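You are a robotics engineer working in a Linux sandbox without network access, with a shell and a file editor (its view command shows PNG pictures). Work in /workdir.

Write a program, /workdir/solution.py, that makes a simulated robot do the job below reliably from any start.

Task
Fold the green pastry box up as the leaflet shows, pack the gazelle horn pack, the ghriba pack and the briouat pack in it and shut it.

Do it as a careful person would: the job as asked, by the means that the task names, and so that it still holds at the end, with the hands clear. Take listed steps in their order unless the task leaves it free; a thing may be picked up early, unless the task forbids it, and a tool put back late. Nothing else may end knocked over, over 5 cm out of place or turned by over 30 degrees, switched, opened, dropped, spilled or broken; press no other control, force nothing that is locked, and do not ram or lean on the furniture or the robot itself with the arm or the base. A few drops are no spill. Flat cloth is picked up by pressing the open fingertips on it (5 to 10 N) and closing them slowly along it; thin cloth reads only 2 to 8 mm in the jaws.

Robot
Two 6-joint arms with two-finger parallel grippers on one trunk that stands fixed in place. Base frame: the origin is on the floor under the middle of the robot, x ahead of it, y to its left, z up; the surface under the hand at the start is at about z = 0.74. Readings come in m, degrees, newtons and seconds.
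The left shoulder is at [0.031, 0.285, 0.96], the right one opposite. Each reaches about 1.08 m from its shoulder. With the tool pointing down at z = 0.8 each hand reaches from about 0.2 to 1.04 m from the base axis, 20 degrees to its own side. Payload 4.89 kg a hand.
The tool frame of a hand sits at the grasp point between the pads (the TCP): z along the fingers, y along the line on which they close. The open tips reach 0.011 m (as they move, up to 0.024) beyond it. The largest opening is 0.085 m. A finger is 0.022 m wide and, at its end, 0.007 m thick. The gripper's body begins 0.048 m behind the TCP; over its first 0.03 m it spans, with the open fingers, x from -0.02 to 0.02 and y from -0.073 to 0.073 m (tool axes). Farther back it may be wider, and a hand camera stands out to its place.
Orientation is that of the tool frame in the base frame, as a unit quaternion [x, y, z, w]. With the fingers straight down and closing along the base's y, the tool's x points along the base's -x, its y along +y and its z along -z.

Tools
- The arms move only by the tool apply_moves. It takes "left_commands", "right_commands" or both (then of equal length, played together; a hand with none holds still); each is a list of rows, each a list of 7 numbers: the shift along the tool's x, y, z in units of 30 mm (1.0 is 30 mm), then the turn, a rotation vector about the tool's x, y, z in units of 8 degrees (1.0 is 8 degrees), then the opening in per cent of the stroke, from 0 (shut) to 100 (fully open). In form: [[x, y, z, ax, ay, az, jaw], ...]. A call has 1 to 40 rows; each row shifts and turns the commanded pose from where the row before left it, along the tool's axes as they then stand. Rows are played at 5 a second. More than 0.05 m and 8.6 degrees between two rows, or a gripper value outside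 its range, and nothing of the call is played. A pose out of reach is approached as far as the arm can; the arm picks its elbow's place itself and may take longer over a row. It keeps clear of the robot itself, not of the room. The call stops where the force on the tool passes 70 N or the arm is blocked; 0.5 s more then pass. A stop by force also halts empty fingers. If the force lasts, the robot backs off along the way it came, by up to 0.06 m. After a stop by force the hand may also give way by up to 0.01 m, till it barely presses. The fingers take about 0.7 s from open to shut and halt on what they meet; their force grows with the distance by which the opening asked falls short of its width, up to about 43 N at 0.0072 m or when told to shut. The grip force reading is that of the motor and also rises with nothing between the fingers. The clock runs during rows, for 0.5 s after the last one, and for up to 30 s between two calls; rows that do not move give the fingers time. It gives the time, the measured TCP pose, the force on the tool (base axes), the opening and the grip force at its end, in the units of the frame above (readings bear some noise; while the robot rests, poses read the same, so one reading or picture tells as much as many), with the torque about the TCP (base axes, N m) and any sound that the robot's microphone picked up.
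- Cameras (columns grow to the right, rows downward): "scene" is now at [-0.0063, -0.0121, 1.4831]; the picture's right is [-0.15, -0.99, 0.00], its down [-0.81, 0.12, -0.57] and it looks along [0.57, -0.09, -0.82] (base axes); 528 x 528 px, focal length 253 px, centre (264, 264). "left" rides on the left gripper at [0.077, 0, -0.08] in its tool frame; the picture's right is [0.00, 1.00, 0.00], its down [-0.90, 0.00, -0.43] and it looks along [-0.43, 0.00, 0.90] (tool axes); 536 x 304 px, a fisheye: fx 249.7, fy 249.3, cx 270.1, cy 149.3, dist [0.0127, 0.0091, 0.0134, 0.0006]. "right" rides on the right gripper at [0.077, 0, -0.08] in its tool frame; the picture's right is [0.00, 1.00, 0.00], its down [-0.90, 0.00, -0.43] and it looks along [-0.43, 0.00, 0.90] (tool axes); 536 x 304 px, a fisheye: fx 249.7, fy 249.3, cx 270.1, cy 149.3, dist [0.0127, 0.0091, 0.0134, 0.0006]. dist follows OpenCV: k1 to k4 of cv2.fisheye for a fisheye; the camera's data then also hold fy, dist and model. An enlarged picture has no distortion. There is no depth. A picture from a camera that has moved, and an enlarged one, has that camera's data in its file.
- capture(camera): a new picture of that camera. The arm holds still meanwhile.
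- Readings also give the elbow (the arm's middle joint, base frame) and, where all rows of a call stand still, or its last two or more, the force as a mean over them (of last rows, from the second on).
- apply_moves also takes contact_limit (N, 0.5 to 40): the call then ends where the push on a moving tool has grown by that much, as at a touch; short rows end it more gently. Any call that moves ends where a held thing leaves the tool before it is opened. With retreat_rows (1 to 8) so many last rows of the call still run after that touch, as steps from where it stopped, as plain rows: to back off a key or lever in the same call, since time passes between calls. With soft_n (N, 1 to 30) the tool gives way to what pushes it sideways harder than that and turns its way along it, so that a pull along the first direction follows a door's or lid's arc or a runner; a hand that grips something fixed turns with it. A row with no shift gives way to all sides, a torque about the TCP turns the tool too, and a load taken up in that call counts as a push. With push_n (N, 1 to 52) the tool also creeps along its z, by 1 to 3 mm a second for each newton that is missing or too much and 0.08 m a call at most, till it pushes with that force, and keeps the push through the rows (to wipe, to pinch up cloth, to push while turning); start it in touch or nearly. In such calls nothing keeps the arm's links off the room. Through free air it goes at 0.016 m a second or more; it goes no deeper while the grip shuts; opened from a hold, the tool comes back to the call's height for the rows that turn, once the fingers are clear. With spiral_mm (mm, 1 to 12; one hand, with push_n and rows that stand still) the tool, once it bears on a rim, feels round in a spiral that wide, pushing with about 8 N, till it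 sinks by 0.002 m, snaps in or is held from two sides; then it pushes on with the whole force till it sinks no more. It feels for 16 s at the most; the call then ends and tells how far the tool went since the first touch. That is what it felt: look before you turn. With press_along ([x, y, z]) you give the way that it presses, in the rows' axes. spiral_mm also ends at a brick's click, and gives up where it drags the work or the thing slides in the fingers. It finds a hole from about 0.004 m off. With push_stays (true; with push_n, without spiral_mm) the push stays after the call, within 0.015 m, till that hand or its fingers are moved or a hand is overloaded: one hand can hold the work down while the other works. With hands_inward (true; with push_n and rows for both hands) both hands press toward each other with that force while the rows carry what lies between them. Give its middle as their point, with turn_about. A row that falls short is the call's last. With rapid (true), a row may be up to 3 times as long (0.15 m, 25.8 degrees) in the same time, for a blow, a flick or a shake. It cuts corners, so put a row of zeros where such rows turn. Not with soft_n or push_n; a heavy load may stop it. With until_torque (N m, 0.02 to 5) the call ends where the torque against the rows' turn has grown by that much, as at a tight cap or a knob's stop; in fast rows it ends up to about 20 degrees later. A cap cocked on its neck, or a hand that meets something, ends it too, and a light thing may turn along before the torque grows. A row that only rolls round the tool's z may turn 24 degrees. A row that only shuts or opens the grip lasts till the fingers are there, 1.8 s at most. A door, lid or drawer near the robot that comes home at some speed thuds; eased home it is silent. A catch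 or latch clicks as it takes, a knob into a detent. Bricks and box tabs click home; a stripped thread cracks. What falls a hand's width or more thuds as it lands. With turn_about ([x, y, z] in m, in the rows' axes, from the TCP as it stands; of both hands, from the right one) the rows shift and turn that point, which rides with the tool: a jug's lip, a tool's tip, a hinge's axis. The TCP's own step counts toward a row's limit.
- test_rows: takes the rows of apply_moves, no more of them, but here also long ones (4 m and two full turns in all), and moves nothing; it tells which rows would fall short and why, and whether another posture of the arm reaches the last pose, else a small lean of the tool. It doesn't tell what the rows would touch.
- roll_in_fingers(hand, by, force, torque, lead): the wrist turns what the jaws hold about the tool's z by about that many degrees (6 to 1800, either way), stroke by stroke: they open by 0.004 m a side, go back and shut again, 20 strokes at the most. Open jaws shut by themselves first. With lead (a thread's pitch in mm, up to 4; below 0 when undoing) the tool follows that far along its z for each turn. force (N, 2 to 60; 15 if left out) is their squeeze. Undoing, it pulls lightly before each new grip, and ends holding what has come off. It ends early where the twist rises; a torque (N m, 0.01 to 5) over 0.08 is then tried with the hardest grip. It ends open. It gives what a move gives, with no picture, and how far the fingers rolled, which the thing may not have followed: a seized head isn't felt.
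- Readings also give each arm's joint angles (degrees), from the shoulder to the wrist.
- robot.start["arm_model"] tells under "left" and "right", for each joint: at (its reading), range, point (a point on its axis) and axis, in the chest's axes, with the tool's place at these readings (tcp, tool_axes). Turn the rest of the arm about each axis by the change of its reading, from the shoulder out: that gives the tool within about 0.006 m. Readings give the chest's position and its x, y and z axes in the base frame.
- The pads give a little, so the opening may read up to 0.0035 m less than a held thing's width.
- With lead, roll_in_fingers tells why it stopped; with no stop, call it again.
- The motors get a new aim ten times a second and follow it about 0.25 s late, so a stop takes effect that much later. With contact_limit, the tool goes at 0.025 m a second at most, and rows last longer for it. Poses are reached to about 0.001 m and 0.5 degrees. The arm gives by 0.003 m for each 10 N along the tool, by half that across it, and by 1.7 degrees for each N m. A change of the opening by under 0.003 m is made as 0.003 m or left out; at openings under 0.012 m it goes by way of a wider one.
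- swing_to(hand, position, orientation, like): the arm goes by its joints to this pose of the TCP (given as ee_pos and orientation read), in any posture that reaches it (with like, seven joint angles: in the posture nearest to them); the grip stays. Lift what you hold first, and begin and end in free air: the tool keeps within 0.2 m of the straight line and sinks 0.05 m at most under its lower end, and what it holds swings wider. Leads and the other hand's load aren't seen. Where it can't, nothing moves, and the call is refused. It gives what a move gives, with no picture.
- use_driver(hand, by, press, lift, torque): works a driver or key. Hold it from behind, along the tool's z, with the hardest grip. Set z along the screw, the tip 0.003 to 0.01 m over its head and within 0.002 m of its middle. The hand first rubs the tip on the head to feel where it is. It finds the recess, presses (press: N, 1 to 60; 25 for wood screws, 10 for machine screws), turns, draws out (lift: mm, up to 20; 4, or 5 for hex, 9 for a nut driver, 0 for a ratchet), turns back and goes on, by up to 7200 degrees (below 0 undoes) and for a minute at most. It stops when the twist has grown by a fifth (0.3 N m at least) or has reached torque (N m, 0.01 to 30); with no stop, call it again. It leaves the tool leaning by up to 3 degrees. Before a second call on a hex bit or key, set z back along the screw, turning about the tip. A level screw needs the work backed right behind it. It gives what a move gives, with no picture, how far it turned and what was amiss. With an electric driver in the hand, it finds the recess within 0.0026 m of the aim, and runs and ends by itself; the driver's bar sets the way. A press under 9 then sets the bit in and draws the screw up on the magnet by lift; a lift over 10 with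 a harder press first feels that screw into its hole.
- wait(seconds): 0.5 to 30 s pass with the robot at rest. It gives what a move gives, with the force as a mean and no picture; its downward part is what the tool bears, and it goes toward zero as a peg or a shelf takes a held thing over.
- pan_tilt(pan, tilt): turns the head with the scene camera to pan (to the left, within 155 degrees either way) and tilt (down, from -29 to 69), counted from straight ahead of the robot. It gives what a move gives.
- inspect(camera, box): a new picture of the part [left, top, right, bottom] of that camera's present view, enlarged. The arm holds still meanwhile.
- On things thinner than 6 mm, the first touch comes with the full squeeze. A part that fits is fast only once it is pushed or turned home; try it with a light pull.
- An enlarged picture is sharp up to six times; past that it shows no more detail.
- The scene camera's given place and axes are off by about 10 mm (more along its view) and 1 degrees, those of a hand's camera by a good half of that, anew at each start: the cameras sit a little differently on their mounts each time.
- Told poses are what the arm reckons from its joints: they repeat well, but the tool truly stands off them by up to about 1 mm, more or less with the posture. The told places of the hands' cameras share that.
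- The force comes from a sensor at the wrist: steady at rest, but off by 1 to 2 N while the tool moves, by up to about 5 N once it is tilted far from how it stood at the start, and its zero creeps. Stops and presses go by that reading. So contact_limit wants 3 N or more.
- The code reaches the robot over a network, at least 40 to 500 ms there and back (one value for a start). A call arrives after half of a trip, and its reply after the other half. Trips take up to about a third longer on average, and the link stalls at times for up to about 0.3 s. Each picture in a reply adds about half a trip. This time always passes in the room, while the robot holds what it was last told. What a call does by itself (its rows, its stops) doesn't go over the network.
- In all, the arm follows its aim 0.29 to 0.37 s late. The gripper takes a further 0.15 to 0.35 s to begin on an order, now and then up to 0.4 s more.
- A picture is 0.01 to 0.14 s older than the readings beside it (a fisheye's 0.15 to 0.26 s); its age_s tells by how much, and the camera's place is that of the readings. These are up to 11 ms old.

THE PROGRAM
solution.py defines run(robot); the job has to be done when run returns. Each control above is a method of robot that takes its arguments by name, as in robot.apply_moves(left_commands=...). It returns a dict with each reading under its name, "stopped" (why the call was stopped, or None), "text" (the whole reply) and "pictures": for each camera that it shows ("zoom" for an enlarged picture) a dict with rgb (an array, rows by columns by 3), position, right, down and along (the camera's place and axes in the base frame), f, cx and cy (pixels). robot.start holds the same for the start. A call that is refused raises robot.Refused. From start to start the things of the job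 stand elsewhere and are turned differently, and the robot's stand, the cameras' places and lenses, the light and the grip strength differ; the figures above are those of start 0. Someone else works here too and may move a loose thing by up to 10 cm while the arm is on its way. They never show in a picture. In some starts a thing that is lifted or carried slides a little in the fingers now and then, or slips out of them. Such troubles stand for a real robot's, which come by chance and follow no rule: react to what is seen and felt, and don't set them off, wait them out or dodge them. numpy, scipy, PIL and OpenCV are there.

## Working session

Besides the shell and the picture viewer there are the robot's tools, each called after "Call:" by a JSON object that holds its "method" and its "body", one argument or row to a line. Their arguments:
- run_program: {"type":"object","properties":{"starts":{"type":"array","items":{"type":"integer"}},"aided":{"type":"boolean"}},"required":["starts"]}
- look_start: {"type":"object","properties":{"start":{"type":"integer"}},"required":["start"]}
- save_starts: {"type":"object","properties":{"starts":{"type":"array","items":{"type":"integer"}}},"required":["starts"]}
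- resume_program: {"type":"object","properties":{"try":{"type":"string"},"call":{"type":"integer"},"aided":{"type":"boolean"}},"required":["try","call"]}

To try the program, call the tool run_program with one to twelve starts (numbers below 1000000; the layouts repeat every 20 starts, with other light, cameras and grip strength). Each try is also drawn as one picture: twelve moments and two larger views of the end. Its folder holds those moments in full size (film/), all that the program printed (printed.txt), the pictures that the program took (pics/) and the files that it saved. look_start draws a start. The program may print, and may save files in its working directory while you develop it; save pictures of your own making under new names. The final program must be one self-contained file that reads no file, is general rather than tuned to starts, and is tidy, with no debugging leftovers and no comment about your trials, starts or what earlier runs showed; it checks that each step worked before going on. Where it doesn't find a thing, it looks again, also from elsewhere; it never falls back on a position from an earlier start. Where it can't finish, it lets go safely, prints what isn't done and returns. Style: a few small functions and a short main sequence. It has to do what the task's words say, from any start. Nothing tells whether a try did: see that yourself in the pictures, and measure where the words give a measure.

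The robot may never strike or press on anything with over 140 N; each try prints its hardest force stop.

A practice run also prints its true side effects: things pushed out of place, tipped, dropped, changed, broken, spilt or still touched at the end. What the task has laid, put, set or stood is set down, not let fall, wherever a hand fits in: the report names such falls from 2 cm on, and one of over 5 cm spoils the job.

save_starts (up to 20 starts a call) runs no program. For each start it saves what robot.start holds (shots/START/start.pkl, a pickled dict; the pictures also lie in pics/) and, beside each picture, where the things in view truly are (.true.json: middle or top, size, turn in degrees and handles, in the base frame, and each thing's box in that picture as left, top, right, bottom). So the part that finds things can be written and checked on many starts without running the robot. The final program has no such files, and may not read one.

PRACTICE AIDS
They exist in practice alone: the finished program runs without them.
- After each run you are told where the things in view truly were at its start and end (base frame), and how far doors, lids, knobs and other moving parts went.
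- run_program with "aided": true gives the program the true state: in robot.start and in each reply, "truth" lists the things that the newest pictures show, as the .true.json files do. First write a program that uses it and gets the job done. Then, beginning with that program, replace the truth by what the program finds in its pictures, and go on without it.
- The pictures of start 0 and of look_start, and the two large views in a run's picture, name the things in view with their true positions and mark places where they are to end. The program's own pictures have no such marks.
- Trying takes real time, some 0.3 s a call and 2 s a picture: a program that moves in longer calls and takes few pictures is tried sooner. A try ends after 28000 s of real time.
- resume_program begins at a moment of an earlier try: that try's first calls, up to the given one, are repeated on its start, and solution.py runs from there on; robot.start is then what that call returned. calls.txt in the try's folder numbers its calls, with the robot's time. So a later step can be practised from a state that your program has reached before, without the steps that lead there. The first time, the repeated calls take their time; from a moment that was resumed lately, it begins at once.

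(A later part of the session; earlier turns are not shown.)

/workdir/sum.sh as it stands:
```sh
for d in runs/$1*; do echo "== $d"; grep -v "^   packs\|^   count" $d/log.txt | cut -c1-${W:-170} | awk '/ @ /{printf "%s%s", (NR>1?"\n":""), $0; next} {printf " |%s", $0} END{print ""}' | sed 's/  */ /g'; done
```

Call:
{"method": "run_program", "body": {
  "starts": [0,2,3,7,12,14,17,19],
  "aided": true
}}

```text
start 0: the program ran to its end; ended at 89 s after 63 calls; force stops 0; side effects: none; picture: runs/060_start0/film.png
truly, at the start (base frame, m): green pastry box middle [0.664, -0.108, 0.741], turned -83.0 degrees; gazelle horn pack middle [0.574, -0.417, 0.749], turned -164.0 degrees; green pastry box inside top [0.668, -0.108, 0.743], turned -83.0 degrees; ghriba pack middle [0.631, 0.195, 0.749], turned -62.0 degrees; briouat pack middle [0.848, -0.321, 0.749], turned 37.0 degrees; green pastry box left inner wall middle [0.64, 0.074, 0.741], turned to 0.0 degrees (shut 90.0, open 0.0); green pastry box left wall top middle [0.644, 0.045, 0.741], turned to 0.0 degrees (shut 90.0, open 0.0); green pastry box left outer wall middle [0.648, 0.016, 0.741], turned to -0.0 degrees (shut 90.0, open 0.0); green pastry box left back ear middle [0.732, 0.023, 0.741], turned to 0.0 degrees (shut 90.0, open 0.0); green pastry box left front ear middle [0.565, 0.001, 0.741], turned to -0.0 degrees (shut 90.0, open 0.0); green pastry box left lid wing middle [0.82, 0.02, 0.741], turned to 0.0 degrees (shut 90.0, open 0.0); green pastry box right inner wall middle [0.688, -0.291, 0.741], turned to 0.0 degrees (shut 90.0, open 0.0); green pastry box right wall top middle [0.684, -0.262, 0.741], turned to 0.0 degrees (shut 90.0, open 0.0); green pastry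 box right front ear middle [0.596, -0.239, 0.741], turned to -0.0 degrees (shut 90.0, open 0.0); green pastry box back wall middle [0.749, -0.097, 0.741], turned to -0.0 degrees (shut 90.0, open 0.0); green pastry box right outer wall middle [0.68, -0.232, 0.741], turned to -0.0 degrees (shut 90.0, open 0.0)
truly, at the end (base frame, m): green pastry box middle [0.664, -0.108, 0.741], turned -83.0 degrees; gazelle horn pack middle [0.574, -0.417, 0.749], turned -164.0 degrees; green pastry box inside top [0.668, -0.108, 0.743], turned -83.0 degrees; ghriba pack middle [0.798, 0.213, 0.749], turned -110.0 degrees; briouat pack middle [0.848, -0.321, 0.749], turned 37.0 degrees; green pastry box back wall middle [0.749, -0.097, 0.741], turned to -0.0 degrees (shut 90.0, open 0.0); green pastry box front wall middle [0.58, -0.119, 0.741], turned to 0.0 degrees (shut 90.0, open 0.0); green pastry box right outer wall middle [0.68, -0.232, 0.741], turned to -0.0 degrees (shut 90.0, open 0.0); green pastry box right back ear middle [0.763, -0.217, 0.741], turned to 0.0 degrees (shut 90.0, open 0.0); green pastry box left outer wall middle [0.648, 0.016, 0.741], turned to -0.0 degrees (shut 90.0, open 0.0); green pastry box left back ear middle [0.732, 0.023, 0.741], turned to 0.0 degrees (shut 90.0, open 0.0); green pastry box right wall top middle [0.684, -0.262, 0.741], turned to 0.0 degrees (shut 90.0, open 0.0); green pastry box right front ear middle [0.596, -0.239, 0.741], turned to -0.0 degrees (shut 90.0, open 0.0); green pastry box lid middle [0.832, -0.086, 0.741], turned to -0.0 degrees (shut 90.0, open 0.0); green pastry box left front ear middle [0.565, 0.001, 0.741], turned to -0.0 degrees (shut 90.0, open 0.0); green pastry box left wall top middle [0.644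, 0.045, 0.741], turned to 0.0 degrees (shut 90.0, open 0.0)
truly, parts that move: green pastry box left inner wall turns from 90 (shut) to 0 (open) degrees: 0 at the start, 0 to 0 on the way, 0 at the end; green pastry box left wall top turns from 90 (shut) to 0 (open) degrees: 0 at the start, 0 to 0 on the way, 0 at the end; green pastry box left outer wall turns from 90 (shut) to 0 (open) degrees: -0 at the start, -0 to -0 on the way, -0 at the end; green pastry box left back ear turns from 90 (shut) to 0 (open) degrees: 0 at the start, 0 to 0 on the way, 0 at the end; green pastry box left front ear turns from 90 (shut) to 0 (open) degrees: -0 at the start, -0 to -0 on the way, -0 at the end; green pastry box left lid wing turns from 90 (shut) to 0 (open) degrees: 0 at the start, 0 to 0 on the way, 0 at the end; green pastry box right inner wall turns from 90 (shut) to 0 (open) degrees: 0 at the start, 0 to 0 on the way, 0 at the end; green pastry box right wall top turns from 90 (shut) to 0 (open) degrees: 0 at the start, 0 to 0 on the way, 0 at the end
raising the front wall: left hand out of reach, approached as far as the arm can: row 25 (row 25: jo
Stopped: left hand out of reach, approached as far as the arm can: row 1 (row 1: joint 3 at its end  fold walls, fold sides, fold lid edges, fill, close

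start 2: the program ran to its end; ended at 1144 s after 491 calls; force stops 0; side effects: none; picture: runs/060_start2/film.png
truly, at the start (base frame, m): green pastry box middle [0.584, 0.109, 0.741], turned -144.0 degrees; gazelle horn pack middle [0.556, -0.289, 0.749], turned 173.0 degrees; green pastry box inside top [0.587, 0.105, 0.743], turned -144.0 degrees; ghriba pack middle [0.666, 0.361, 0.749], turned 41.0 degrees; briouat pack middle [0.656, -0.248, 0.749], turned -173.0 degrees; green pastry box left front ear middle [0.632, 0.248, 0.741], turned to -0.0 degrees (shut 90.0, open 0.0); green pastry box left inner wall middle [0.733, 0.218, 0.741], turned to 0.0 degrees (shut 90.0, open 0.0); green pastry box right lid wing middle [0.6, -0.092, 0.741], turned to 0.0 degrees (shut 90.0, open 0.0); green pastry box left wall top middle [0.709, 0.2, 0.741], turned to 0.0 degrees (shut 90.0, open 0.0); green pastry box left outer wall middle [0.685, 0.183, 0.741], turned to -0.0 degrees (shut 90.0, open 0.0); green pastry box tuck flap middle [0.732, -0.093, 0.741], turned to -0.0 degrees (shut 90.0, open 0.0); green pastry box right back ear middle [0.537, -0.031, 0.741], turned to 0.0 degrees (shut 90.0, open 0.0); green pastry box lid middle [0.684, -0.028, 0.741], turned to -0.0 degrees (shut 90.0, open 0.0); green pastry box front wall middle [0.534, 0.177, 0.741], turned to 0.0 degrees (shut 90.0, open 0.0); green pastry box left back ear middle [0.731, 0.112, 0.741], turned to 0.0 degrees (shut 90.0, open 0.0); green pastry box back wall middle [0.635, 0.04, 0.741], turned to -0.0 degrees (shut 90.0, open 0.0)
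truly, at the end (base frame, m): green pastry box middle [0.58, 0.001, 0.741], turned -95.0 degrees; ghriba pack middle [0.589, 0.06, 0.752], turned 84.0 degrees
truly, parts that move: green pastry box left front ear turns from 90 (shut) to 0 (open) degrees: -0 at the start, -27.9 to 143.8 on the way, 89.5 at the end; green pastry box left inner wall turns from 90 (shut) to 0 (open) degrees: 0 at the start, 0 to 108.1 on the way, 86.3 at the end; green pastry box right lid wing turns from 90 (shut) to 0 (open) degrees: 0 at the start, 0 to 149.9 on the way, 89.5 at the end; green pastry box left wall top turns from 90 (shut) to 0 (open) degrees: 0 at the start, -0.9 to 99.8 on the way, 92.9 at the end; green pastry box left outer wall turns from 90 (shut) to 0 (open) degrees: -0 at the start, -0.1 to 90.2 on the way, 89.5 at the end; green pastry box tuck flap turns from 90 (shut) to 0 (open) degrees: -0 at the start, -1.2 to 102.2 on the way, 88.4 at the end; green pastry box right back ear turns from 90 (shut) to 0 (open) degrees: 0 at the start, -24.7 to 143.8 on the way, 89.5 at the end; green pastry box lid turns from 90 (shut) to 0 (open) degrees: -0 at the start, -0 to 91.1 on the way, 91.1 at the end
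The box is folded, packed and shut.

start 3: the program ran to its end; ended at 1284 s after 522 calls; force stops 0; side effects: none; picture: runs/060_start3/film.png
truly, at the start (base frame, m): green pastry box middle [0.627, 0.038, 0.741], turned -21.0 degrees; gazelle horn pack middle [0.595, -0.248, 0.749], turned 15.0 degrees; green pastry box inside top [0.629, 0.042, 0.743], turned -21.0 degrees; ghriba pack middle [0.565, 0.328, 0.749], turned 96.0 degrees; briouat pack middle [0.735, -0.199, 0.749], turned 38.0 degrees; green pastry box right front ear middle [0.71, -0.084, 0.741], turned to -0.0 degrees (shut 90.0, open 0.0); green pastry box left lid wing middle [0.589, 0.236, 0.741], turned to 0.0 degrees (shut 90.0, open 0.0); green pastry box tuck flap middle [0.716, 0.271, 0.741], turned to -0.0 degrees (shut 90.0, open 0.0); green pastry box right inner wall middle [0.799, -0.028, 0.741], turned to 0.0 degrees (shut 90.0, open 0.0); green pastry box right wall top middle [0.772, -0.017, 0.741], turned to 0.0 degrees (shut 90.0, open 0.0); green pastry box front wall middle [0.597, -0.042, 0.741], turned to 0.0 degrees (shut 90.0, open 0.0); green pastry box right outer wall middle [0.744, -0.007, 0.741], turned to -0.0 degrees (shut 90.0, open 0.0); green pastry box lid middle [0.688, 0.196, 0.741], turned to -0.0 degrees (shut 90.0, open 0.0); green pastry box left back ear middle [0.544, 0.16, 0.741], turned to 0.0 degrees (shut 90.0, open 0.0); green pastry box back wall middle [0.658, 0.118, 0.741], turned to -0.0 degrees (shut 90.0, open 0.0); green pastry box right lid wing middle [0.788, 0.16, 0.741], turned to 0.0 degrees (shut 90.0, open 0.0)
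truly, at the end (base frame, m): green pastry box middle [0.595, -0.001, 0.741], turned -92.0 degrees; ghriba pack middle [0.595, 0.055, 0.752], turned 89.0 degrees
truly, parts that move: green pastry box right front ear turns from 90 (shut) to 0 (open) degrees: -0 at the start, -27.9 to 147.2 on the way, 89.5 at the end; green pastry box left lid wing turns from 90 (shut) to 0 (open) degrees: 0 at the start, 0 to 151.9 on the way, 90.8 at the end; green pastry box tuck flap turns from 90 (shut) to 0 (open) degrees: -0 at the start, -0.1 to 106.2 on the way, 88.3 at the end; green pastry box right inner wall turns from 90 (shut) to 0 (open) degrees: 0 at the start, 0 to 109.1 on the way, 87.1 at the end; green pastry box right wall top turns from 90 (shut) to 0 (open) degrees: 0 at the start, -0.6 to 96.2 on the way, 92.1 at the end; green pastry box front wall turns from 90 (shut) to 0 (open) degrees: 0 at the start, 0 to 146.6 on the way, 89.4 at the end; green pastry box right outer wall turns from 90 (shut) to 0 (open) degrees: -0 at the start, -0.1 to 90.5 on the way, 89.5 at the end; green pastry box lid turns from 90 (shut) to 0 (open) degrees: -0 at the start, -0 to 91.2 on the way, 91.2 at the end
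shutting the lid: left hand out of reach, approached as far as the arm can: row 4 (row 4: joint 3 at
The box is folded, packed and shut.

start 7: the program ran to its end; ended at 1204 s after 471 calls; force stops 0; side effects: none; picture: runs/060_start7/film.png
truly, at the start (base frame, m): green pastry box middle [0.57, -0.118, 0.741], turned -53.0 degrees; gazelle horn pack middle [0.61, -0.407, 0.749], turned 102.0 degrees; green pastry box inside top [0.573, -0.116, 0.743], turned -53.0 degrees; ghriba pack middle [0.564, 0.252, 0.749], turned 178.0 degrees; briouat pack middle [0.794, -0.334, 0.749], turned 154.0 degrees; green pastry box left lid wing middle [0.641, 0.07, 0.741], turned to 0.0 degrees (shut 90.0, open 0.0); green pastry box left back ear middle [0.563, 0.029, 0.741], turned to 0.0 degrees (shut 90.0, open 0.0); green pastry box lid middle [0.705, -0.015, 0.741], turned to -0.0 degrees (shut 90.0, open 0.0); green pastry box tuck flap middle [0.768, 0.033, 0.741], turned to -0.0 degrees (shut 90.0, open 0.0); green pastry box left wall top middle [0.476, 0.005, 0.741], turned to 0.0 degrees (shut 90.0, open 0.0); green pastry box left inner wall middle [0.458, 0.028, 0.741], turned to 0.0 degrees (shut 90.0, open 0.0); green pastry box right front ear middle [0.577, -0.266, 0.741], turned to -0.0 degrees (shut 90.0, open 0.0); green pastry box back wall middle [0.638, -0.066, 0.741], turned to -0.0 degrees (shut 90.0, open 0.0); green pastry box left outer wall middle [0.494, -0.019, 0.741], turned to -0.0 degrees (shut 90.0, open 0.0); green pastry box right inner wall middle [0.682, -0.265, 0.741], turned to 0.0 degrees (shut 90.0, open 0.0); green pastry box right wall top middle [0.664, -0.241, 0.741], turned to 0.0 degrees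 (shut 90.0, open 0.0)
truly, at the end (base frame, m): green pastry box middle [0.585, 0.003, 0.741], turned -90.0 degrees; ghriba pack middle [0.585, 0.058, 0.752], turned -90.0 degrees
truly, parts that move: green pastry box left lid wing turns from 90 (shut) to 0 (open) degrees: 0 at the start, 0 to 151.8 on the way, 90.8 at the end; green pastry box left back ear turns from 90 (shut) to 0 (open) degrees: 0 at the start, -27.8 to 149.4 on the way, 89.5 at the end; green pastry box lid turns from 90 (shut) to 0 (open) degrees: -0 at the start, -0.3 to 91.2 on the way, 91.2 at the end; green pastry box tuck flap turns from 90 (shut) to 0 (open) degrees: -0 at the start, -0 to 104.4 on the way, 88.3 at the end; green pastry box left wall top turns from 90 (shut) to 0 (open) degrees: 0 at the start, -0.9 to 99.9 on the way, 92.5 at the end; green pastry box left inner wall turns from 90 (shut) to 0 (open) degrees: 0 at the start, 0 to 109 on the way, 86.8 at the end; green pastry box right front ear turns from 90 (shut) to 0 (open) degrees: -0 at the start, -27.9 to 143.6 on the way, 89.5 at the end; green pastry box back wall turns from 90 (shut) to 0 (open) degrees: -0 at the start, -0 to 147.6 on the way, 91.1 at the end
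The box is folded, packed and shut.

start 12: the program ran to its end; ended at 156 s after 97 calls; force stops 0; side effects: none; picture: runs/060_start12/film.png
truly, at the start (base frame, m): green pastry box middle [0.541, 0.121, 0.741], turned 84.0 degrees; gazelle horn pack middle [0.412, -0.248, 0.749], turned 30.0 degrees; green pastry box inside top [0.537, 0.121, 0.743], turned 84.0 degrees; ghriba pack middle [0.509, 0.47, 0.749], turned 70.0 degrees; briouat pack middle [0.602, -0.16, 0.749], turned 129.0 degrees; green pastry box left inner wall middle [0.522, -0.062, 0.741], turned to 0.0 degrees (shut 90.0, open 0.0); green pastry box left wall top middle [0.525, -0.033, 0.741], turned to 0.0 degrees (shut 90.0, open 0.0); green pastry box left front ear middle [0.612, -0.008, 0.741], turned to -0.0 degrees (shut 90.0, open 0.0); green pastry box right inner wall middle [0.559, 0.304, 0.741], turned to 0.0 degrees (shut 90.0, open 0.0); green pastry box left outer wall middle [0.528, -0.004, 0.741], turned to -0.0 degrees (shut 90.0, open 0.0); green pastry box right wall top middle [0.556, 0.275, 0.741], turned to 0.0 degrees (shut 90.0, open 0.0); green pastry box right front ear middle [0.636, 0.233, 0.741], turned to -0.0 degrees (shut 90.0, open 0.0); green pastry box right outer wall middle [0.553, 0.245, 0.741], turned to -0.0 degrees (shut 90.0, open 0.0); green pastry box left back ear middle [0.445, 0.009, 0.741], turned to 0.0 degrees (shut 90.0, open 0.0); leaflet middle [0.92, -0.069, 0.873], turned -87.0 degrees; green pastry box right back ear middle [0.469, 0.249, 0.741], turned to 0.0 degrees (shut 90.0, open 0.0)
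truly, at the end (base frame, m): green pastry box middle [0.543, 0.12, 0.741], turned 84.0 degrees; gazelle horn pack middle [0.448, -0.352, 0.749], turned -180.0 degrees; green pastry box inside top [0.539, 0.121, 0.743], turned 84.0 degrees; ghriba pack middle [0.509, 0.47, 0.749], turned 70.0 degrees; briouat pack middle [0.602, -0.352, 0.749], turned 30.0 degrees; green pastry box front wall middle [0.625, 0.112, 0.753], turned to 26.4 degrees (shut 90.0, open 0.0); green pastry box right front ear middle [0.636, 0.232, 0.753], turned to 0.0 degrees (shut 90.0, open 0.0); green pastry box left front ear middle [0.612, -0.008, 0.753], turned to 0.0 degrees (shut 90.0, open 0.0); green pastry box back wall middle [0.458, 0.129, 0.742], turned to 0.1 degrees (shut 90.0, open 0.0); green pastry box right outer wall middle [0.556, 0.245, 0.742], turned to 0.2 degrees (shut 90.0, open 0.0); green pastry box right back ear middle [0.471, 0.249, 0.742], turned to 0.0 degrees (shut 90.0, open 0.0); green pastry box right wall top middle [0.559, 0.274, 0.742], turned to -0.0 degrees (shut 90.0, open 0.0); green pastry box lid middle [0.375, 0.137, 0.742], turned to -0.1 degrees (shut 90.0, open 0.0); green pastry box left outer wall middle [0.531, -0.004, 0.742], turned to 0.0 degrees (shut 90.0, open 0.0); green pastry box right inner wall middle [0.562, 0.304, 0.742], turned to -0.0 degrees (shut 90.0, open 0.0); green pastry box right lid wing middle [0.384, 0.243, 0.742], turned to -0.0 degrees (shut 90.0, open 0.0)
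truly, parts that move: green pastry box left inner wall turns from 90 (shut) to 0 (open) degrees: 0 at the start, 0 to 0 on the way, 0 at the end; green pastry box left wall top turns from 90 (shut) to 0 (open) degrees: 0 at the start, 0 to 0 on the way, 0 at the end; green pastry box left front ear turns from 90 (shut) to 0 (open) degrees: -0 at the start, -0 to -0 on the way, 0 at the end; green pastry box right inner wall turns from 90 (shut) to 0 (open) degrees: 0 at the start, 0 to 0 on the way, -0 at the end; green pastry box left outer wall turns from 90 (shut) to 0 (open) degrees: -0 at the start, -0 to -0 on the way, 0 at the end; green pastry box right wall top turns from 90 (shut) to 0 (open) degrees: 0 at the start, 0 to 0 on the way, -0 at the end; green pastry box right front ear turns from 90 (shut) to 0 (open) degrees: -0 at the start, -0 to -0 on the way, 0 at the end; green pastry box right outer wall turns from 90 (shut) to 0 (open) degrees: -0 at the start, -0 to 0.3 on the way, 0.2 at the end
raising the front wall: right hand out of reach, approached as far as the arm can: row 5 (row 5: joi
Stopped: right hand out of reach, approached as far as the arm can: row 1 (row 1: joint 3 at its end fold walls, fold sides, fold lid edges, fill, close

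start 14: the program ran to its end; ended at 832 s after 326 calls; force stops 1, the hardest at 70 N; side effects: none; picture: runs/060_start14/film.png
truly, at the start (base frame, m): green pastry box middle [0.564, -0.066, 0.741], turned -82.0 degrees; gazelle horn pack middle [0.638, -0.323, 0.749], turned -79.0 degrees; green pastry box inside top [0.568, -0.065, 0.743], turned -82.0 degrees; ghriba pack middle [0.762, 0.244, 0.749], turned 23.0 degrees; briouat pack middle [0.682, -0.42, 0.749], turned -130.0 degrees; green pastry box right inner wall middle [0.59, -0.248, 0.741], turned to 0.0 degrees (shut 90.0, open 0.0); green pastry box right wall top middle [0.585, -0.219, 0.741], turned to 0.0 degrees (shut 90.0, open 0.0); green pastry box left back ear middle [0.63, 0.066, 0.741], turned to 0.0 degrees (shut 90.0, open 0.0); green pastry box left lid wing middle [0.718, 0.063, 0.741], turned to 0.0 degrees (shut 90.0, open 0.0); green pastry box left inner wall middle [0.538, 0.117, 0.741], turned to 0.0 degrees (shut 90.0, open 0.0); green pastry box right outer wall middle [0.581, -0.19, 0.741], turned to -0.0 degrees (shut 90.0, open 0.0); green pastry box left wall top middle [0.542, 0.088, 0.741], turned to 0.0 degrees (shut 90.0, open 0.0); green pastry box right front ear middle [0.497, -0.197, 0.741], turned to -0.0 degrees (shut 90.0, open 0.0); green pastry box left outer wall middle [0.546, 0.058, 0.741], turned to -0.0 degrees (shut 90.0, open 0.0); green pastry box right back ear middle [0.664, -0.174, 0.741], turned to 0.0 degrees (shut 90.0, open 0.0); green pastry box lid middle [0.732, -0.042, 0.741], turned to -0.0 degrees (shut 90.0, open 0.0)
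truly, at the end (base frame, m): green pastry box middle [0.585, 0.023, 0.741], turned -90.0 degrees; gazelle horn pack middle [0.556, -0.353, 0.749], turned -170.0 degrees; green pastry box inside top [0.589, 0.023, 0.743], turned -90.0 degrees; ghriba pack middle [0.796, 0.241, 0.749], turned 80.0 degrees; briouat pack middle [0.682, -0.42, 0.749], turned -130.0 degrees; green pastry box left inner wall middle [0.585, 0.207, 0.744], turned to 1.1 degrees (shut 90.0, open 0.0); green pastry box left wall top middle [0.585, 0.178, 0.742], turned to 1.1 degrees (shut 90.0, open 0.0); green pastry box left lid wing middle [0.653, 0.13, 0.853], turned to 0.4 degrees (shut 90.0, open 0.0); green pastry box left front ear middle [0.551, 0.12, 0.768], turned to 85.0 degrees (shut 90.0, open 0.0); green pastry box left outer wall middle [0.585, 0.148, 0.742], turned to 0.8 degrees (shut 90.0, open 0.0)
truly, parts that move: green pastry box right inner wall turns from 90 (shut) to 0 (open) degrees: 0 at the start, 0 to 120.7 on the way, 70.7 at the end; green pastry box right wall top turns from 90 (shut) to 0 (open) degrees: 0 at the start, -0.5 to 100.6 on the way, 32.5 at the end; green pastry box left back ear turns from 90 (shut) to 0 (open) degrees: 0 at the start, -22.1 to 149.6 on the way, 88.4 at the end; green pastry box left lid wing turns from 90 (shut) to 0 (open) degrees: 0 at the start, 0 to 0.6 on the way, 0.4 at the end; green pastry box left inner wall turns from 90 (shut) to 0 (open) degrees: 0 at the start, 0 to 1.3 on the way, 1.1 at the end; green pastry box right outer wall turns from 90 (shut) to 0 (open) degrees: -0 at the start, -0.1 to 90.6 on the way, 51.3 at the end; green pastry box left wall top turns from 90 (shut) to 0 (open) degrees: 0 at the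 start, -1 to 1.2 on the way, 1.1 at the end; green pastry box right front ear turns from 90 (shut) to 0 (open) degrees: -0 at the start, -27.1 to 146.4 on the way, 85.6 at the end
rolling the right wall over: stopped in row 6 (left hand): the force on the tool passed its limit at
Stopped: rolling the right wall over. Not done: fold sides, fold lid edges, fill, close

start 17: the program ran to its end; ended at 156 s after 83 calls; force stops 0; side effects: none; picture: runs/060_start17/film.png
truly, at the start (base frame, m): green pastry box middle [0.667, -0.085, 0.741], turned -64.0 degrees; gazelle horn pack middle [0.653, -0.36, 0.749], turned -85.0 degrees; green pastry box inside top [0.671, -0.083, 0.743], turned -64.0 degrees; ghriba pack middle [0.602, 0.198, 0.749], turned -177.0 degrees; briouat pack middle [0.815, -0.369, 0.749], turned 107.0 degrees; green pastry box left inner wall middle [0.588, 0.081, 0.741], turned to 0.0 degrees (shut 90.0, open 0.0); green pastry box left wall top middle [0.6, 0.055, 0.741], turned to 0.0 degrees (shut 90.0, open 0.0); green pastry box left outer wall middle [0.613, 0.028, 0.741], turned to -0.0 degrees (shut 90.0, open 0.0); green pastry box left front ear middle [0.539, -0.012, 0.741], turned to -0.0 degrees (shut 90.0, open 0.0); green pastry box left back ear middle [0.691, 0.061, 0.741], turned to 0.0 degrees (shut 90.0, open 0.0); green pastry box front wall middle [0.59, -0.122, 0.741], turned to 0.0 degrees (shut 90.0, open 0.0); green pastry box right inner wall middle [0.747, -0.251, 0.741], turned to 0.0 degrees (shut 90.0, open 0.0); green pastry box left lid wing middle [0.776, 0.085, 0.741], turned to 0.0 degrees (shut 90.0, open 0.0); green pastry box right front ear middle [0.643, -0.23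, 0.741], turned to -0.0 degrees (shut 90.0, open 0.0); green pastry box right wall top middle [0.734, -0.225, 0.741], turned to 0.0 degrees (shut 90.0, open 0.0); green pastry box back wall middle [0.745, -0.048, 0.741], turned to -0.0 degrees (shut 90.0, open 0.0)
truly, at the end (base frame, m): green pastry box middle [0.667, -0.085, 0.742], turned -64.0 degrees; gazelle horn pack middle [0.653, -0.36, 0.749], turned -85.0 degrees; green pastry box inside top [0.671, -0.084, 0.743], turned -64.0 degrees; ghriba pack middle [0.716, 0.36, 0.749], turned -69.0 degrees; briouat pack middle [0.815, -0.369, 0.749], turned 107.0 degrees; green pastry box front wall middle [0.613, -0.111, 0.768], turned to 87.6 degrees (shut 90.0, open 0.0); green pastry box right front ear middle [0.659, -0.222, 0.766], turned to -13.2 degrees (shut 90.0, open 0.0); green pastry box back wall middle [0.744, -0.048, 0.742], turned to 0.0 degrees (shut 90.0, open 0.0); green pastry box right outer wall middle [0.721, -0.198, 0.742], turned to 0.1 degrees (shut 90.0, open 0.0); green pastry box right back ear middle [0.795, -0.158, 0.742], turned to 0.0 degrees (shut 90.0, open 0.0); green pastry box left front ear middle [0.556, -0.005, 0.766], turned to -13.2 degrees (shut 90.0, open 0.0); green pastry box right wall top middle [0.734, -0.225, 0.742], turned to -0.0 degrees (shut 90.0, open 0.0); green pastry box lid middle [0.82, -0.012, 0.742], turned to -0.0 degrees (shut 90.0, open 0.0); green pastry box left outer wall middle [0.613, 0.027, 0.742], turned to 0.0 degrees (shut 90.0, open 0.0); green pastry box left back ear middle [0.691, 0.06, 0.742], turned to 0.0 degrees (shut 90.0, open 0.0); green pastry box right lid wing middle [0.867, -0.107, 0.742], turned to 0.0 degrees (shut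 90.0, open 0.0)
truly, parts that move: green pastry box left inner wall turns from 90 (shut) to 0 (open) degrees: 0 at the start, 0 to 0 on the way, 0 at the end; green pastry box left wall top turns from 90 (shut) to 0 (open) degrees: 0 at the start, 0 to 0 on the way, 0 at the end; green pastry box left outer wall turns from 90 (shut) to 0 (open) degrees: -0 at the start, -0 to -0 on the way, 0 at the end; green pastry box left front ear turns from 90 (shut) to 0 (open) degrees: -0 at the start, -27.9 to -0 on the way, -13.2 at the end; green pastry box left back ear turns from 90 (shut) to 0 (open) degrees: 0 at the start, 0 to 0 on the way, 0 at the end; green pastry box front wall turns from 90 (shut) to 0 (open) degrees: 0 at the start, 0 to 146.6 on the way, 87.6 at the end; green pastry box right inner wall turns from 90 (shut) to 0 (open) degrees: 0 at the start, 0 to 0 on the way, -0 at the end; green pastry box left lid wing turns from 90 (shut) to 0 (open) degrees: 0 at the start, 0 to 0 on the way, 0 at the end
raising the front wall: left hand out of reach, approached as far as the arm can: row 4 (row 4: join
Stopped: left hand out of reach, approached as far as the arm can: row 1 (row 1: joint 3 at its end  fold walls, fold sides, fold lid edges, fill, close

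start 19: the program ran to its end; ended at 1307 s after 566 calls; force stops 2, the hardest at 70 N; side effects: none; picture: runs/060_start19/film.png
truly, at the start (base frame, m): green pastry box middle [0.538, 0.107, 0.741], turned -59.0 degrees; gazelle horn pack middle [0.451, -0.197, 0.749], turned -158.0 degrees; green pastry box inside top [0.541, 0.109, 0.743], turned -59.0 degrees; ghriba pack middle [0.397, 0.362, 0.749], turned 174.0 degrees; briouat pack middle [0.554, -0.156, 0.749], turned 176.0 degrees; green pastry box left back ear middle [0.547, 0.254, 0.741], turned to 0.0 degrees (shut 90.0, open 0.0); green pastry box left wall top middle [0.457, 0.239, 0.741], turned to 0.0 degrees (shut 90.0, open 0.0); green pastry box left inner wall middle [0.442, 0.264, 0.741], turned to 0.0 degrees (shut 90.0, open 0.0); green pastry box left outer wall middle [0.472, 0.214, 0.741], turned to -0.0 degrees (shut 90.0, open 0.0); green pastry box left lid wing middle [0.628, 0.287, 0.741], turned to 0.0 degrees (shut 90.0, open 0.0); green pastry box back wall middle [0.611, 0.152, 0.741], turned to -0.0 degrees (shut 90.0, open 0.0); green pastry box left front ear middle [0.403, 0.166, 0.741], turned to -0.0 degrees (shut 90.0, open 0.0); green pastry box lid middle [0.682, 0.195, 0.741], turned to -0.0 degrees (shut 90.0, open 0.0); green pastry box tuck flap middle [0.751, 0.237, 0.741], turned to -0.0 degrees (shut 90.0, open 0.0); green pastry box front wall middle [0.465, 0.063, 0.741], turned to 0.0 degrees (shut 90.0, open 0.0); green pastry box right inner wall middle [0.633, -0.05, 0.741], turned to 0.0 degrees (shut 90.0, open 0.0)
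truly, at the end (base frame, m): green pastry box middle [0.51, 0.003, 0.741], turned -89.0 degrees; ghriba pack middle [0.511, 0.058, 0.752], turned 92.0 degrees; green pastry box left wall top middle [0.508, 0.098, 0.794], turned to 92.5 degrees (shut 90.0, open 0.0); green pastry box right wall top middle [0.511, -0.092, 0.794], turned to 92.2 degrees (shut 90.0, open 0.0); green pastry box left outer wall middle [0.508, 0.101, 0.768], turned to 89.5 degrees (shut 90.0, open 0.0)
truly, parts that move: green pastry box left back ear turns from 90 (shut) to 0 (open) degrees: 0 at the start, -29.8 to 149.6 on the way, 89.5 at the end; green pastry box left wall top turns from 90 (shut) to 0 (open) degrees: 0 at the start, -1.3 to 99.4 on the way, 92.5 at the end; green pastry box left inner wall turns from 90 (shut) to 0 (open) degrees: 0 at the start, 0 to 109 on the way, 86.7 at the end; green pastry box left outer wall turns from 90 (shut) to 0 (open) degrees: -0 at the start, -0.1 to 90.4 on the way, 89.5 at the end; green pastry box left lid wing turns from 90 (shut) to 0 (open) degrees: 0 at the start, 0 to 151.3 on the way, 90.4 at the end; green pastry box back wall turns from 90 (shut) to 0 (open) degrees: -0 at the start, -0 to 148.4 on the way, 91.1 at the end; green pastry box left front ear turns from 90 (shut) to 0 (open) degrees: -0 at the start, -27.9 to 146.3 on the way, 89.5 at the end; green pastry box lid turns from 90 (shut) to 0 (open) degrees: -0 at the start, -0.8 to 91.2 on the way, 91.2 at the end
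folding in the right ears: the box has moved
rolling the left wall over: stopped in row 6 (left hand): the force on the tool passed its limit at 
The box is folded, packed and shut.
```

```bash
cd /workdir; ./sum.sh 060; for s in 0 3 12 17; do echo "--- $s"; grep -n "out of reach" runs/060_start$s/trace.txt | cut -c1-420 | head -3; done
```

```text
== runs/060_start0
front wall @ 56 | > raising the front wall: left hand out of reach, approached as far as the arm can: row 25 (row 25: joint 3 at its end (1 is at the shoulder); short by | > Stopped: left hand out of reach, approached as far as the arm can: row 1 (row 1: joint 3 at its end (1 is at the shoulder); short by 0.024 m and 0.0 d fold walls, fol
== runs/060_start12
front wall @ 74 | > raising the front wall: right hand out of reach, approached as far as the arm can: row 5 (row 5: joint 3 at its end (1 is at the shoulder); short by 0 | > Stopped: right hand out of reach, approached as far as the arm can: row 1 (row 1: joint 3 at its end (1 is at the shoulder); short by 0.011 m and 0.0 fold walls, fol
== runs/060_start14
front wall @ 76 | 98 t182 r175 a1.00 (565,-66,-82.3) err -0.0 0.6 -0.3 FW=87
back wall @ 98 | 137 t244 r253 a0.99 (602,-83,-0.1) err 1.1 0.3 -0.1 BW=12 | 155 t316 r339 a1.00 (602,-83,-0.4) err 0.9 -0.0 -0.4 BW=87
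in right ears @ 155 | 194 t416 r483 a0.99 (580,1,-90.1) err 0.2 1.2 -0.5 RFE=88 RBE=88
in left ears @ 194 | 214 t492 r600 a0.99 (580,1,-90.1) err 0.4 1.0 -0.3 LFE=87 LBE=90
right wall over @ 214 | 225 t514 r624 a1.00 (580,-1,-90.6) err -0.3 0.8 -0.4 ROW=23 | 252 t603 r727 a0.99 (582,11,-91.2) err -0.3 1.6 -0.2 ROW=51 RWT=51/59 RIW=17/10 | 278 t691 r854 a0.99 (584,12,-91.0) err -0.2 1.6 -0.3 ROW=52 RWT=51/59 | STOP 293 stopped in row 6 (left hand): the force on the tool passed its limit at 70 N (the readings are from after the | > rolling the right wall over: stopped in row 6 (left hand): the force on the tool passed its limit at 70 N (the readings are from after the stop); the | 300 t744 r932 a0.86 (585,24,-90.7) err -0.3 1.6 -0.4 ROW=49 LFE=91/85 | 326 t832 r1063 a0.98 (587,24,-90.2) err -0.7 2.4 -0.2 ROW=50 LFE=91/85 | > Stopped: rolling the right wall over. Not done: fold sides, fold lid edges, fill, close
== runs/060_start17
front wall @ 56 | > raising the front wall: left hand out of reach, approached as far as the arm can: row 4 (row 4: joint 3 at its end (1 is at the shoulder); short by 0. | > Stopped: left hand out of reach, approached as far as the arm can: row 1 (row 1: joint 3 at its end (1 is at the shoulder); short by 0.023 m and 0.0 d fold walls, fol
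== runs/060_start19
front wall @ 76 | 99 t189 r172 a1.00 (538,106,-58.8) err 1.8 0.5 -0.1 FW=88
back wall @ 99 | 136 t254 r247 a1.00 (539,-85,-0.0) err 1.8 0.3 0.0 BW=13 | 153 t326 r341 a1.00 (538,-84,-0.0) err 1.2 0.6 0.0 BW=89
in right ears @ 153 | check 163 (538,-84,-0.0) err -5.8 94.0 -3.0 BW=89/130 RFE=-15/-10 | > folding in the right ears: the box has moved | measure 0.21 168 !box(548,-204,741,6,t0) BW=89 FW=87 LBE=-14 LFE=-13 RFE=-10 | measure 0.64 172 !box(548,-204,741,6,t0) BW=89 FW=87 LBE=-14 LFE=-13 RFE=-10 | 176 t358 r392 a0.99 (549,-205,5.4) err 1.0 -0.7 -0.3 RFE=-10/-10 RBE=-15 | measure 0.10 218 !box(569,-264,755,11,t13) BW=83 FW=84 LBE=-14 LFE=-11 RFE=-12 | measure 0.50 222 !box(569,-264,755,11,t13) BW=83 FW=84 LBE=-14 LFE=-11 RFE=-12 | measure 0.64 226 !box(569,-264,755,11,t13) BW=83 FW=84 LBE=-14 LFE=-11 RFE=-12 | measure 0.62 230 !box(569,-264,755,11,t13) BW=83 FW=84 LBE=-14 LFE=-11 RFE=-12 | measure 0.64 234 !box(569,-264,755,11,t13) BW=83 FW=84 LBE=-14 LFE=-11 RFE=-12 | 265 t540 r611 a1.00 (498,9,-89.8) err 1.6 1.9 -0.2 RFE=90 RBE=92
in left ears @ 265 | 285 t615 r691 a1.00 (498,9,-89.9) err 0.7 1.8 -0.1 LFE=88/87 LBE=90/89
right wall over @ 285 | 296 t639 r718 a1.00 (497,9,-89.7) err 1.3 1.3 -0.2 ROW=23/22 | 322 t728 r851 a0.97 (500,4,-89.7) err 1.0 1.6 -0.1 ROW=51/50 RWT=50/56 RIW=50/38 | 347 t798 r949 a0.98 (500,3,-89.9) err 1.2 0.6 -0.3 ROW=88
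left wall over @ 347 | 358 t821 r980 a0.98 (500,2,-90.1) err 1.7 2.2 0.2 LOW=22/22 | STOP 378 stopped in row 6 (left hand): the force on the tool passed its limit at 70 N (the readings are from after the | > rolling the left wall over: stopped in row 6 (left hand): the force on the tool passed its limit at 70 N (the readings are from after the stop); the c | 385 t904 r1099 a0.92 (503,5,-89.2) err 1.7 1.5 0.0 LFE=82/87 LOW=39/38 LWT=46/58 LIW=70/35 | STOP 396 stopped in row 1 (right hand): the force on the tool passed its limit at 70 N (the readings are from after the | 409 t971 r1222 a0.94 (504,1,-88.7) err 1.9 2.3 -0.1 LOW=88/90
right wing @ 409 | 423 t1015 r1302 a0.97 (509,3,-88.9) err 0.2 1.9 -0.1 RLW=88/89
left wing @ 423 | 438 t1060 r1382 a0.97 (512,3,-89.2) err 0.3 1.5 -0.2 LLW=92/90
flap @ 438 | 458 t1111 r1446 a0.95 (513,3,-89.0) err 0.2 1.8 -0.1 TF=40
gazelle horn pack @ 458
ghriba pack @ 486
briouat pack @ 513
lid @ 550 | 566 t1306 r1678 a0.98 (510,3,-89.0) err 0.1 0.4 -0.0 L=91 | > The box is folded, packed and shut.
== runs/060_start2
front wall @ 78 | 101 t180 r171 a0.99 (585,111,-144.8) err -1.6 -0.3 -0.8 FW=88/87
back wall @ 101 | 140 t248 r250 a0.99 (602,-81,-2.1) err -1.4 1.2 -1.1 BW=12 | 158 t318 r342 a1.00 (601,-81,-2.4) err -2.8 2.0 -1.4 BW=88
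in right ears @ 158 | 196 t415 r470 a1.00 (579,-1,-91.1) err -1.5 -1.0 -0.8 RFE=90 RBE=87
in left ears @ 196 | 216 t489 r570 a1.00 (579,-1,-91.2) err -2.3 -0.9 -1.0 LFE=87 LBE=88
right wall over @ 216 | 227 t511 r594 a1.00 (577,-2,-92.1) err -1.4 -1.3 -0.9 ROW=24 | 253 t598 r692 a0.98 (579,-1,-92.5) err -2.1 -0.7 -0.8 ROW=50 RIW=50/38 | 277 t667 r784 a0.98 (579,-2,-93.0) err -1.3 -2.0 -1.1 ROW=88
left wall over @ 277 | 288 t689 r815 a0.98 (578,-3,-93.5) err -1.3 -1.4 -0.9 LOW=21 | 314 t762 r920 a0.92 (579,-2,-93.6) err -0.8 -0.9 -0.8 LOW=50 LWT=51/59 LIW=50/34 | 338 t829 r1020 a0.95 (580,-0,-93.6) err -0.5 -0.7 -0.6 LOW=88
right wing @ 338 | 353 t873 r1077 a0.92 (581,2,-94.4) err -2.9 -1.1 -1.4 RLW=89
left wing @ 353 | 368 t917 r1151 a0.91 (580,3,-95.4) err -2.2 -1.1 -1.4 LLW=92
flap @ 368 | 388 t966 r1241 a0.91 (580,4,-95.3) err -2.7 -1.1 -1.3 TF=43
gazelle horn pack @ 388
ghriba pack @ 414
briouat pack @ 439
lid @ 474 | 491 t1144 r1476 a0.91 (578,4,-95.8) err -2.4 -2.0 -0.8 L=91 | > The box is folded, packed and shut.
== runs/060_start3
front wall @ 99 | 122 t231 r200 a1.00 (627,36,-21.1) err -0.7 0.1 -0.1 FW=86
back wall @ 122 | 161 t299 r268 a0.98 (648,-83,0.0) err -0.1 -1.2 0.0 F=12 BW=12 | 179 t373 r378 a0.95 (648,-85,0.0) err -1.3 0.2 0.0 BW=88
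in right ears @ 179 | 218 t480 r514 a1.00 (596,-0,-90.3) err -0.5 -1.2 -0.1 RFE=89 RBE=87
in left ears @ 218 | 238 t558 r603 a0.99 (596,-1,-90.4) err -0.3 -1.0 -0.4 LFE=90 LBE=88
right wall over @ 238 | 248 t580 r628 a1.00 (594,-2,-90.8) err -0.5 -1.4 -0.4 ROW=24 | 274 t672 r736 a0.99 (596,-4,-90.6) err 0.1 0.2 -0.0 ROW=52 RWT=50/55 RIW=50/38 | 299 t744 r836 a0.96 (596,-5,-91.0) err -0.1 -2.0 -0.6 ROW=89
left wall over @ 299 | 310 t768 r864 a0.98 (594,-6,-91.1) err 0.9 -1.1 -0.4 LOW=22 | 336 t860 r1001 a0.95 (596,-3,-91.2) err 0.5 -0.8 -0.3 LOW=46 LWT=45/58 LIW=54/36 | 360 t932 r1095 a0.95 (597,-3,-91.0) err 0.6 -0.6 -0.0 LOW=88
right wing @ 360 | 375 t978 r1175 a0.98 (597,-1,-91.4) err -0.6 -0.8 -0.4 RLW=91
left wing @ 375 | 390 t1025 r1258 a0.98 (597,-0,-91.9) err -0.8 -0.5 0.1 LLW=93
flap @ 390 | 410 t1077 r1347 a0.98 (597,1,-91.5) err -0.5 -0.3 -0.5 TF=42
gazelle horn pack @ 410
ghriba pack @ 437
briouat pack @ 466
lid @ 505 | > shutting the lid: left hand out of reach, approached as far as the arm can: row 4 (row 4: joint 3 at its end (1 is at the shoulder); short by 0.012 m | 522 t1284 r1596 a0.99 (593,-0,-91.8) err -0.9 -2.2 0.2 L=91 | > The box is folded, packed and shut.
== runs/060_start7
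front wall @ 56 | 78 t163 r160 a1.00 (571,-119,-52.4) err 0.9 0.6 0.1 FW=87/88
back wall @ 78 | 116 t230 r240 a0.99 (600,-87,0.0) err 1.7 -0.6 0.0 BW=11 | 134 t303 r323 a0.89 (599,-87,-0.0) err 0.3 -0.6 -0.0 BW=88
in right ears @ 134 | 173 t409 r472 a1.00 (579,1,-89.6) err 1.4 0.9 0.2 RFE=87 RBE=87
in left ears @ 173 | 193 t486 r585 a1.00 (579,0,-89.6) err 1.5 -0.2 0.2 LFE=89 LBE=90
right wall over @ 193 | 204 t510 r615 a0.99 (578,-0,-89.3) err 1.3 0.2 -0.0 ROW=22 | 230 t602 r724 a0.98 (581,-2,-89.2) err 1.6 0.8 0.3 ROW=51 RWT=52/56 RIW=50/37 | 254 t672 r823 a0.98 (580,-3,-89.5) err 1.3 -0.7 -0.3 ROW=89
left wall over @ 254 | 264 t695 r853 a0.98 (580,-4,-89.4) err 1.9 -0.0 0.1 LOW=22 | 291 t788 r1001 a0.97 (582,3,-89.6) err 2.0 0.2 0.4 LOW=44 | 316 t861 r1105 a0.95 (584,2,-89.6) err 1.5 0.2 0.4 LOW=88
right wing @ 316 | 331 t908 r1188 a0.98 (585,3,-89.8) err 0.5 0.7 0.2 RLW=91
left wing @ 331 | 346 t954 r1277 a0.98 (585,3,-89.8) err 0.4 0.5 0.2 LLW=93
flap @ 346 | 366 t1007 r1372 a0.97 (586,3,-89.6) err 0.4 0.9 0.4 TF=40
gazelle horn pack @ 366
ghriba pack @ 392
briouat pack @ 418
lid @ 454 | 471 t1204 r1629 a0.98 (584,2,-89.5) err 0.8 -1.0 0.5 L=91 | > The box is folded, packed and shut.
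--- 0
39:57 apply t83 l [ 682.9 -118.3  884.7] F[0.7 0.7 0.6] g40.2  left hand out of reach, approached as far as the arm can: row 25 (row 25: joint 3 at its end (1 is at the shoulder); short by 0.017 m and 4.0 degrees)
41:59 apply t86 l [ 684.4 -116.4  893.6] F[0.6 0.4 0.4] g53.8  left hand out of reach, approached as far as the arm can: row 1 (row 1: joint 3 at its end (1 is at the shoulder); short by 0.011 m and 0.0 degrees)
42:60 apply t86 l [ 682.2 -116.1  905.5] F[0.9 0.5 0.3] g53.8  left hand out of reach, approached as far as the arm can: row 1 (row 1: joint 3 at its end (1 is at the shoulder); short by 0.024 m and 0.0 degrees)
--- 3
415:519 apply t1278 l [713.9  -3.3 988.6] F[-0.3  0.  -0.7] g0.0 r [550.4 -40.3 999.5] F[0.3 0.7 0.2] g36.0  left hand out of reach, approached as far as the arm can: row 4 (row 4: joint 3 at its end (1 is at the shoulder); short by 0.012 m and 0.0 degrees)
--- 12
63:87 apply t143 l [524.2 151.3 766.8] F[-13.6   2.5  43.3] g42.9 r [686.2 138.4 791.5] F[ 1.8 -0.5  0. ] g0.0  right hand out of reach, approached as far as the arm can: row 5 (row 5: joint 3 at its end (1 is at the shoulder); short by 0.004 m and 3.0 degrees)
67:91 apply t149 l [514.3 152.6 806. ] F[ 1.6 -0.3 -0.4] g56.8 r [687.6 136.9 799.9] F[ 1.2 -0.7 -0.4] g13.9  right hand out of reach, approached as far as the arm can: row 1 (row 1: joint 3 at its end (1 is at the shoulder); short by 0.01 m and 0.0 degrees)
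68:92 apply t150 l [513.5 152.7 845.1] F[ 1.  -0.8 -0.4] g56.8 r [685.5 136.  829.9] F[ 0.8 -1.1  0.1] g13.9  right hand out of reach, approached as far as the arm can: row 1 (row 1: joint 3 at its end (1 is at the shoulder); short by 0.011 m and 0.0 degrees)
--- 17
58:77 apply t148 l [708.8 -97.4 958.1] F[-0.6  1.8 -1.6] g40.0 r [ 571.9 -166.4  999.4] F[-1.3  1.2 -0.3] g0.0  left hand out of reach, approached as far as the arm can: row 4 (row 4: joint 3 at its end (1 is at the shoulder); short by 0.042 m and 0.0 degrees)
60:79 apply t151 l [708.8 -95.  966.7] F[-1.   0.8 -1.2] g54.0  left hand out of reach, approached as far as the arm can: row 1 (row 1: joint 3 at its end (1 is at the shoulder); short by 0.011 m and 0.0 degrees)
61:80 apply t153 l [706.8 -94.2 977.2] F[-0.8  2.6 -1.4] g54.0 r [ 571.6 -166.4 1000.6] F[-1.9  1.1 -0.6] g0.0  left hand out of reach, approached as far as the arm can: row 1 (row 1: joint 3 at its end (1 is at the shoulder); short by 0.023 m and 0.0 degrees)
```

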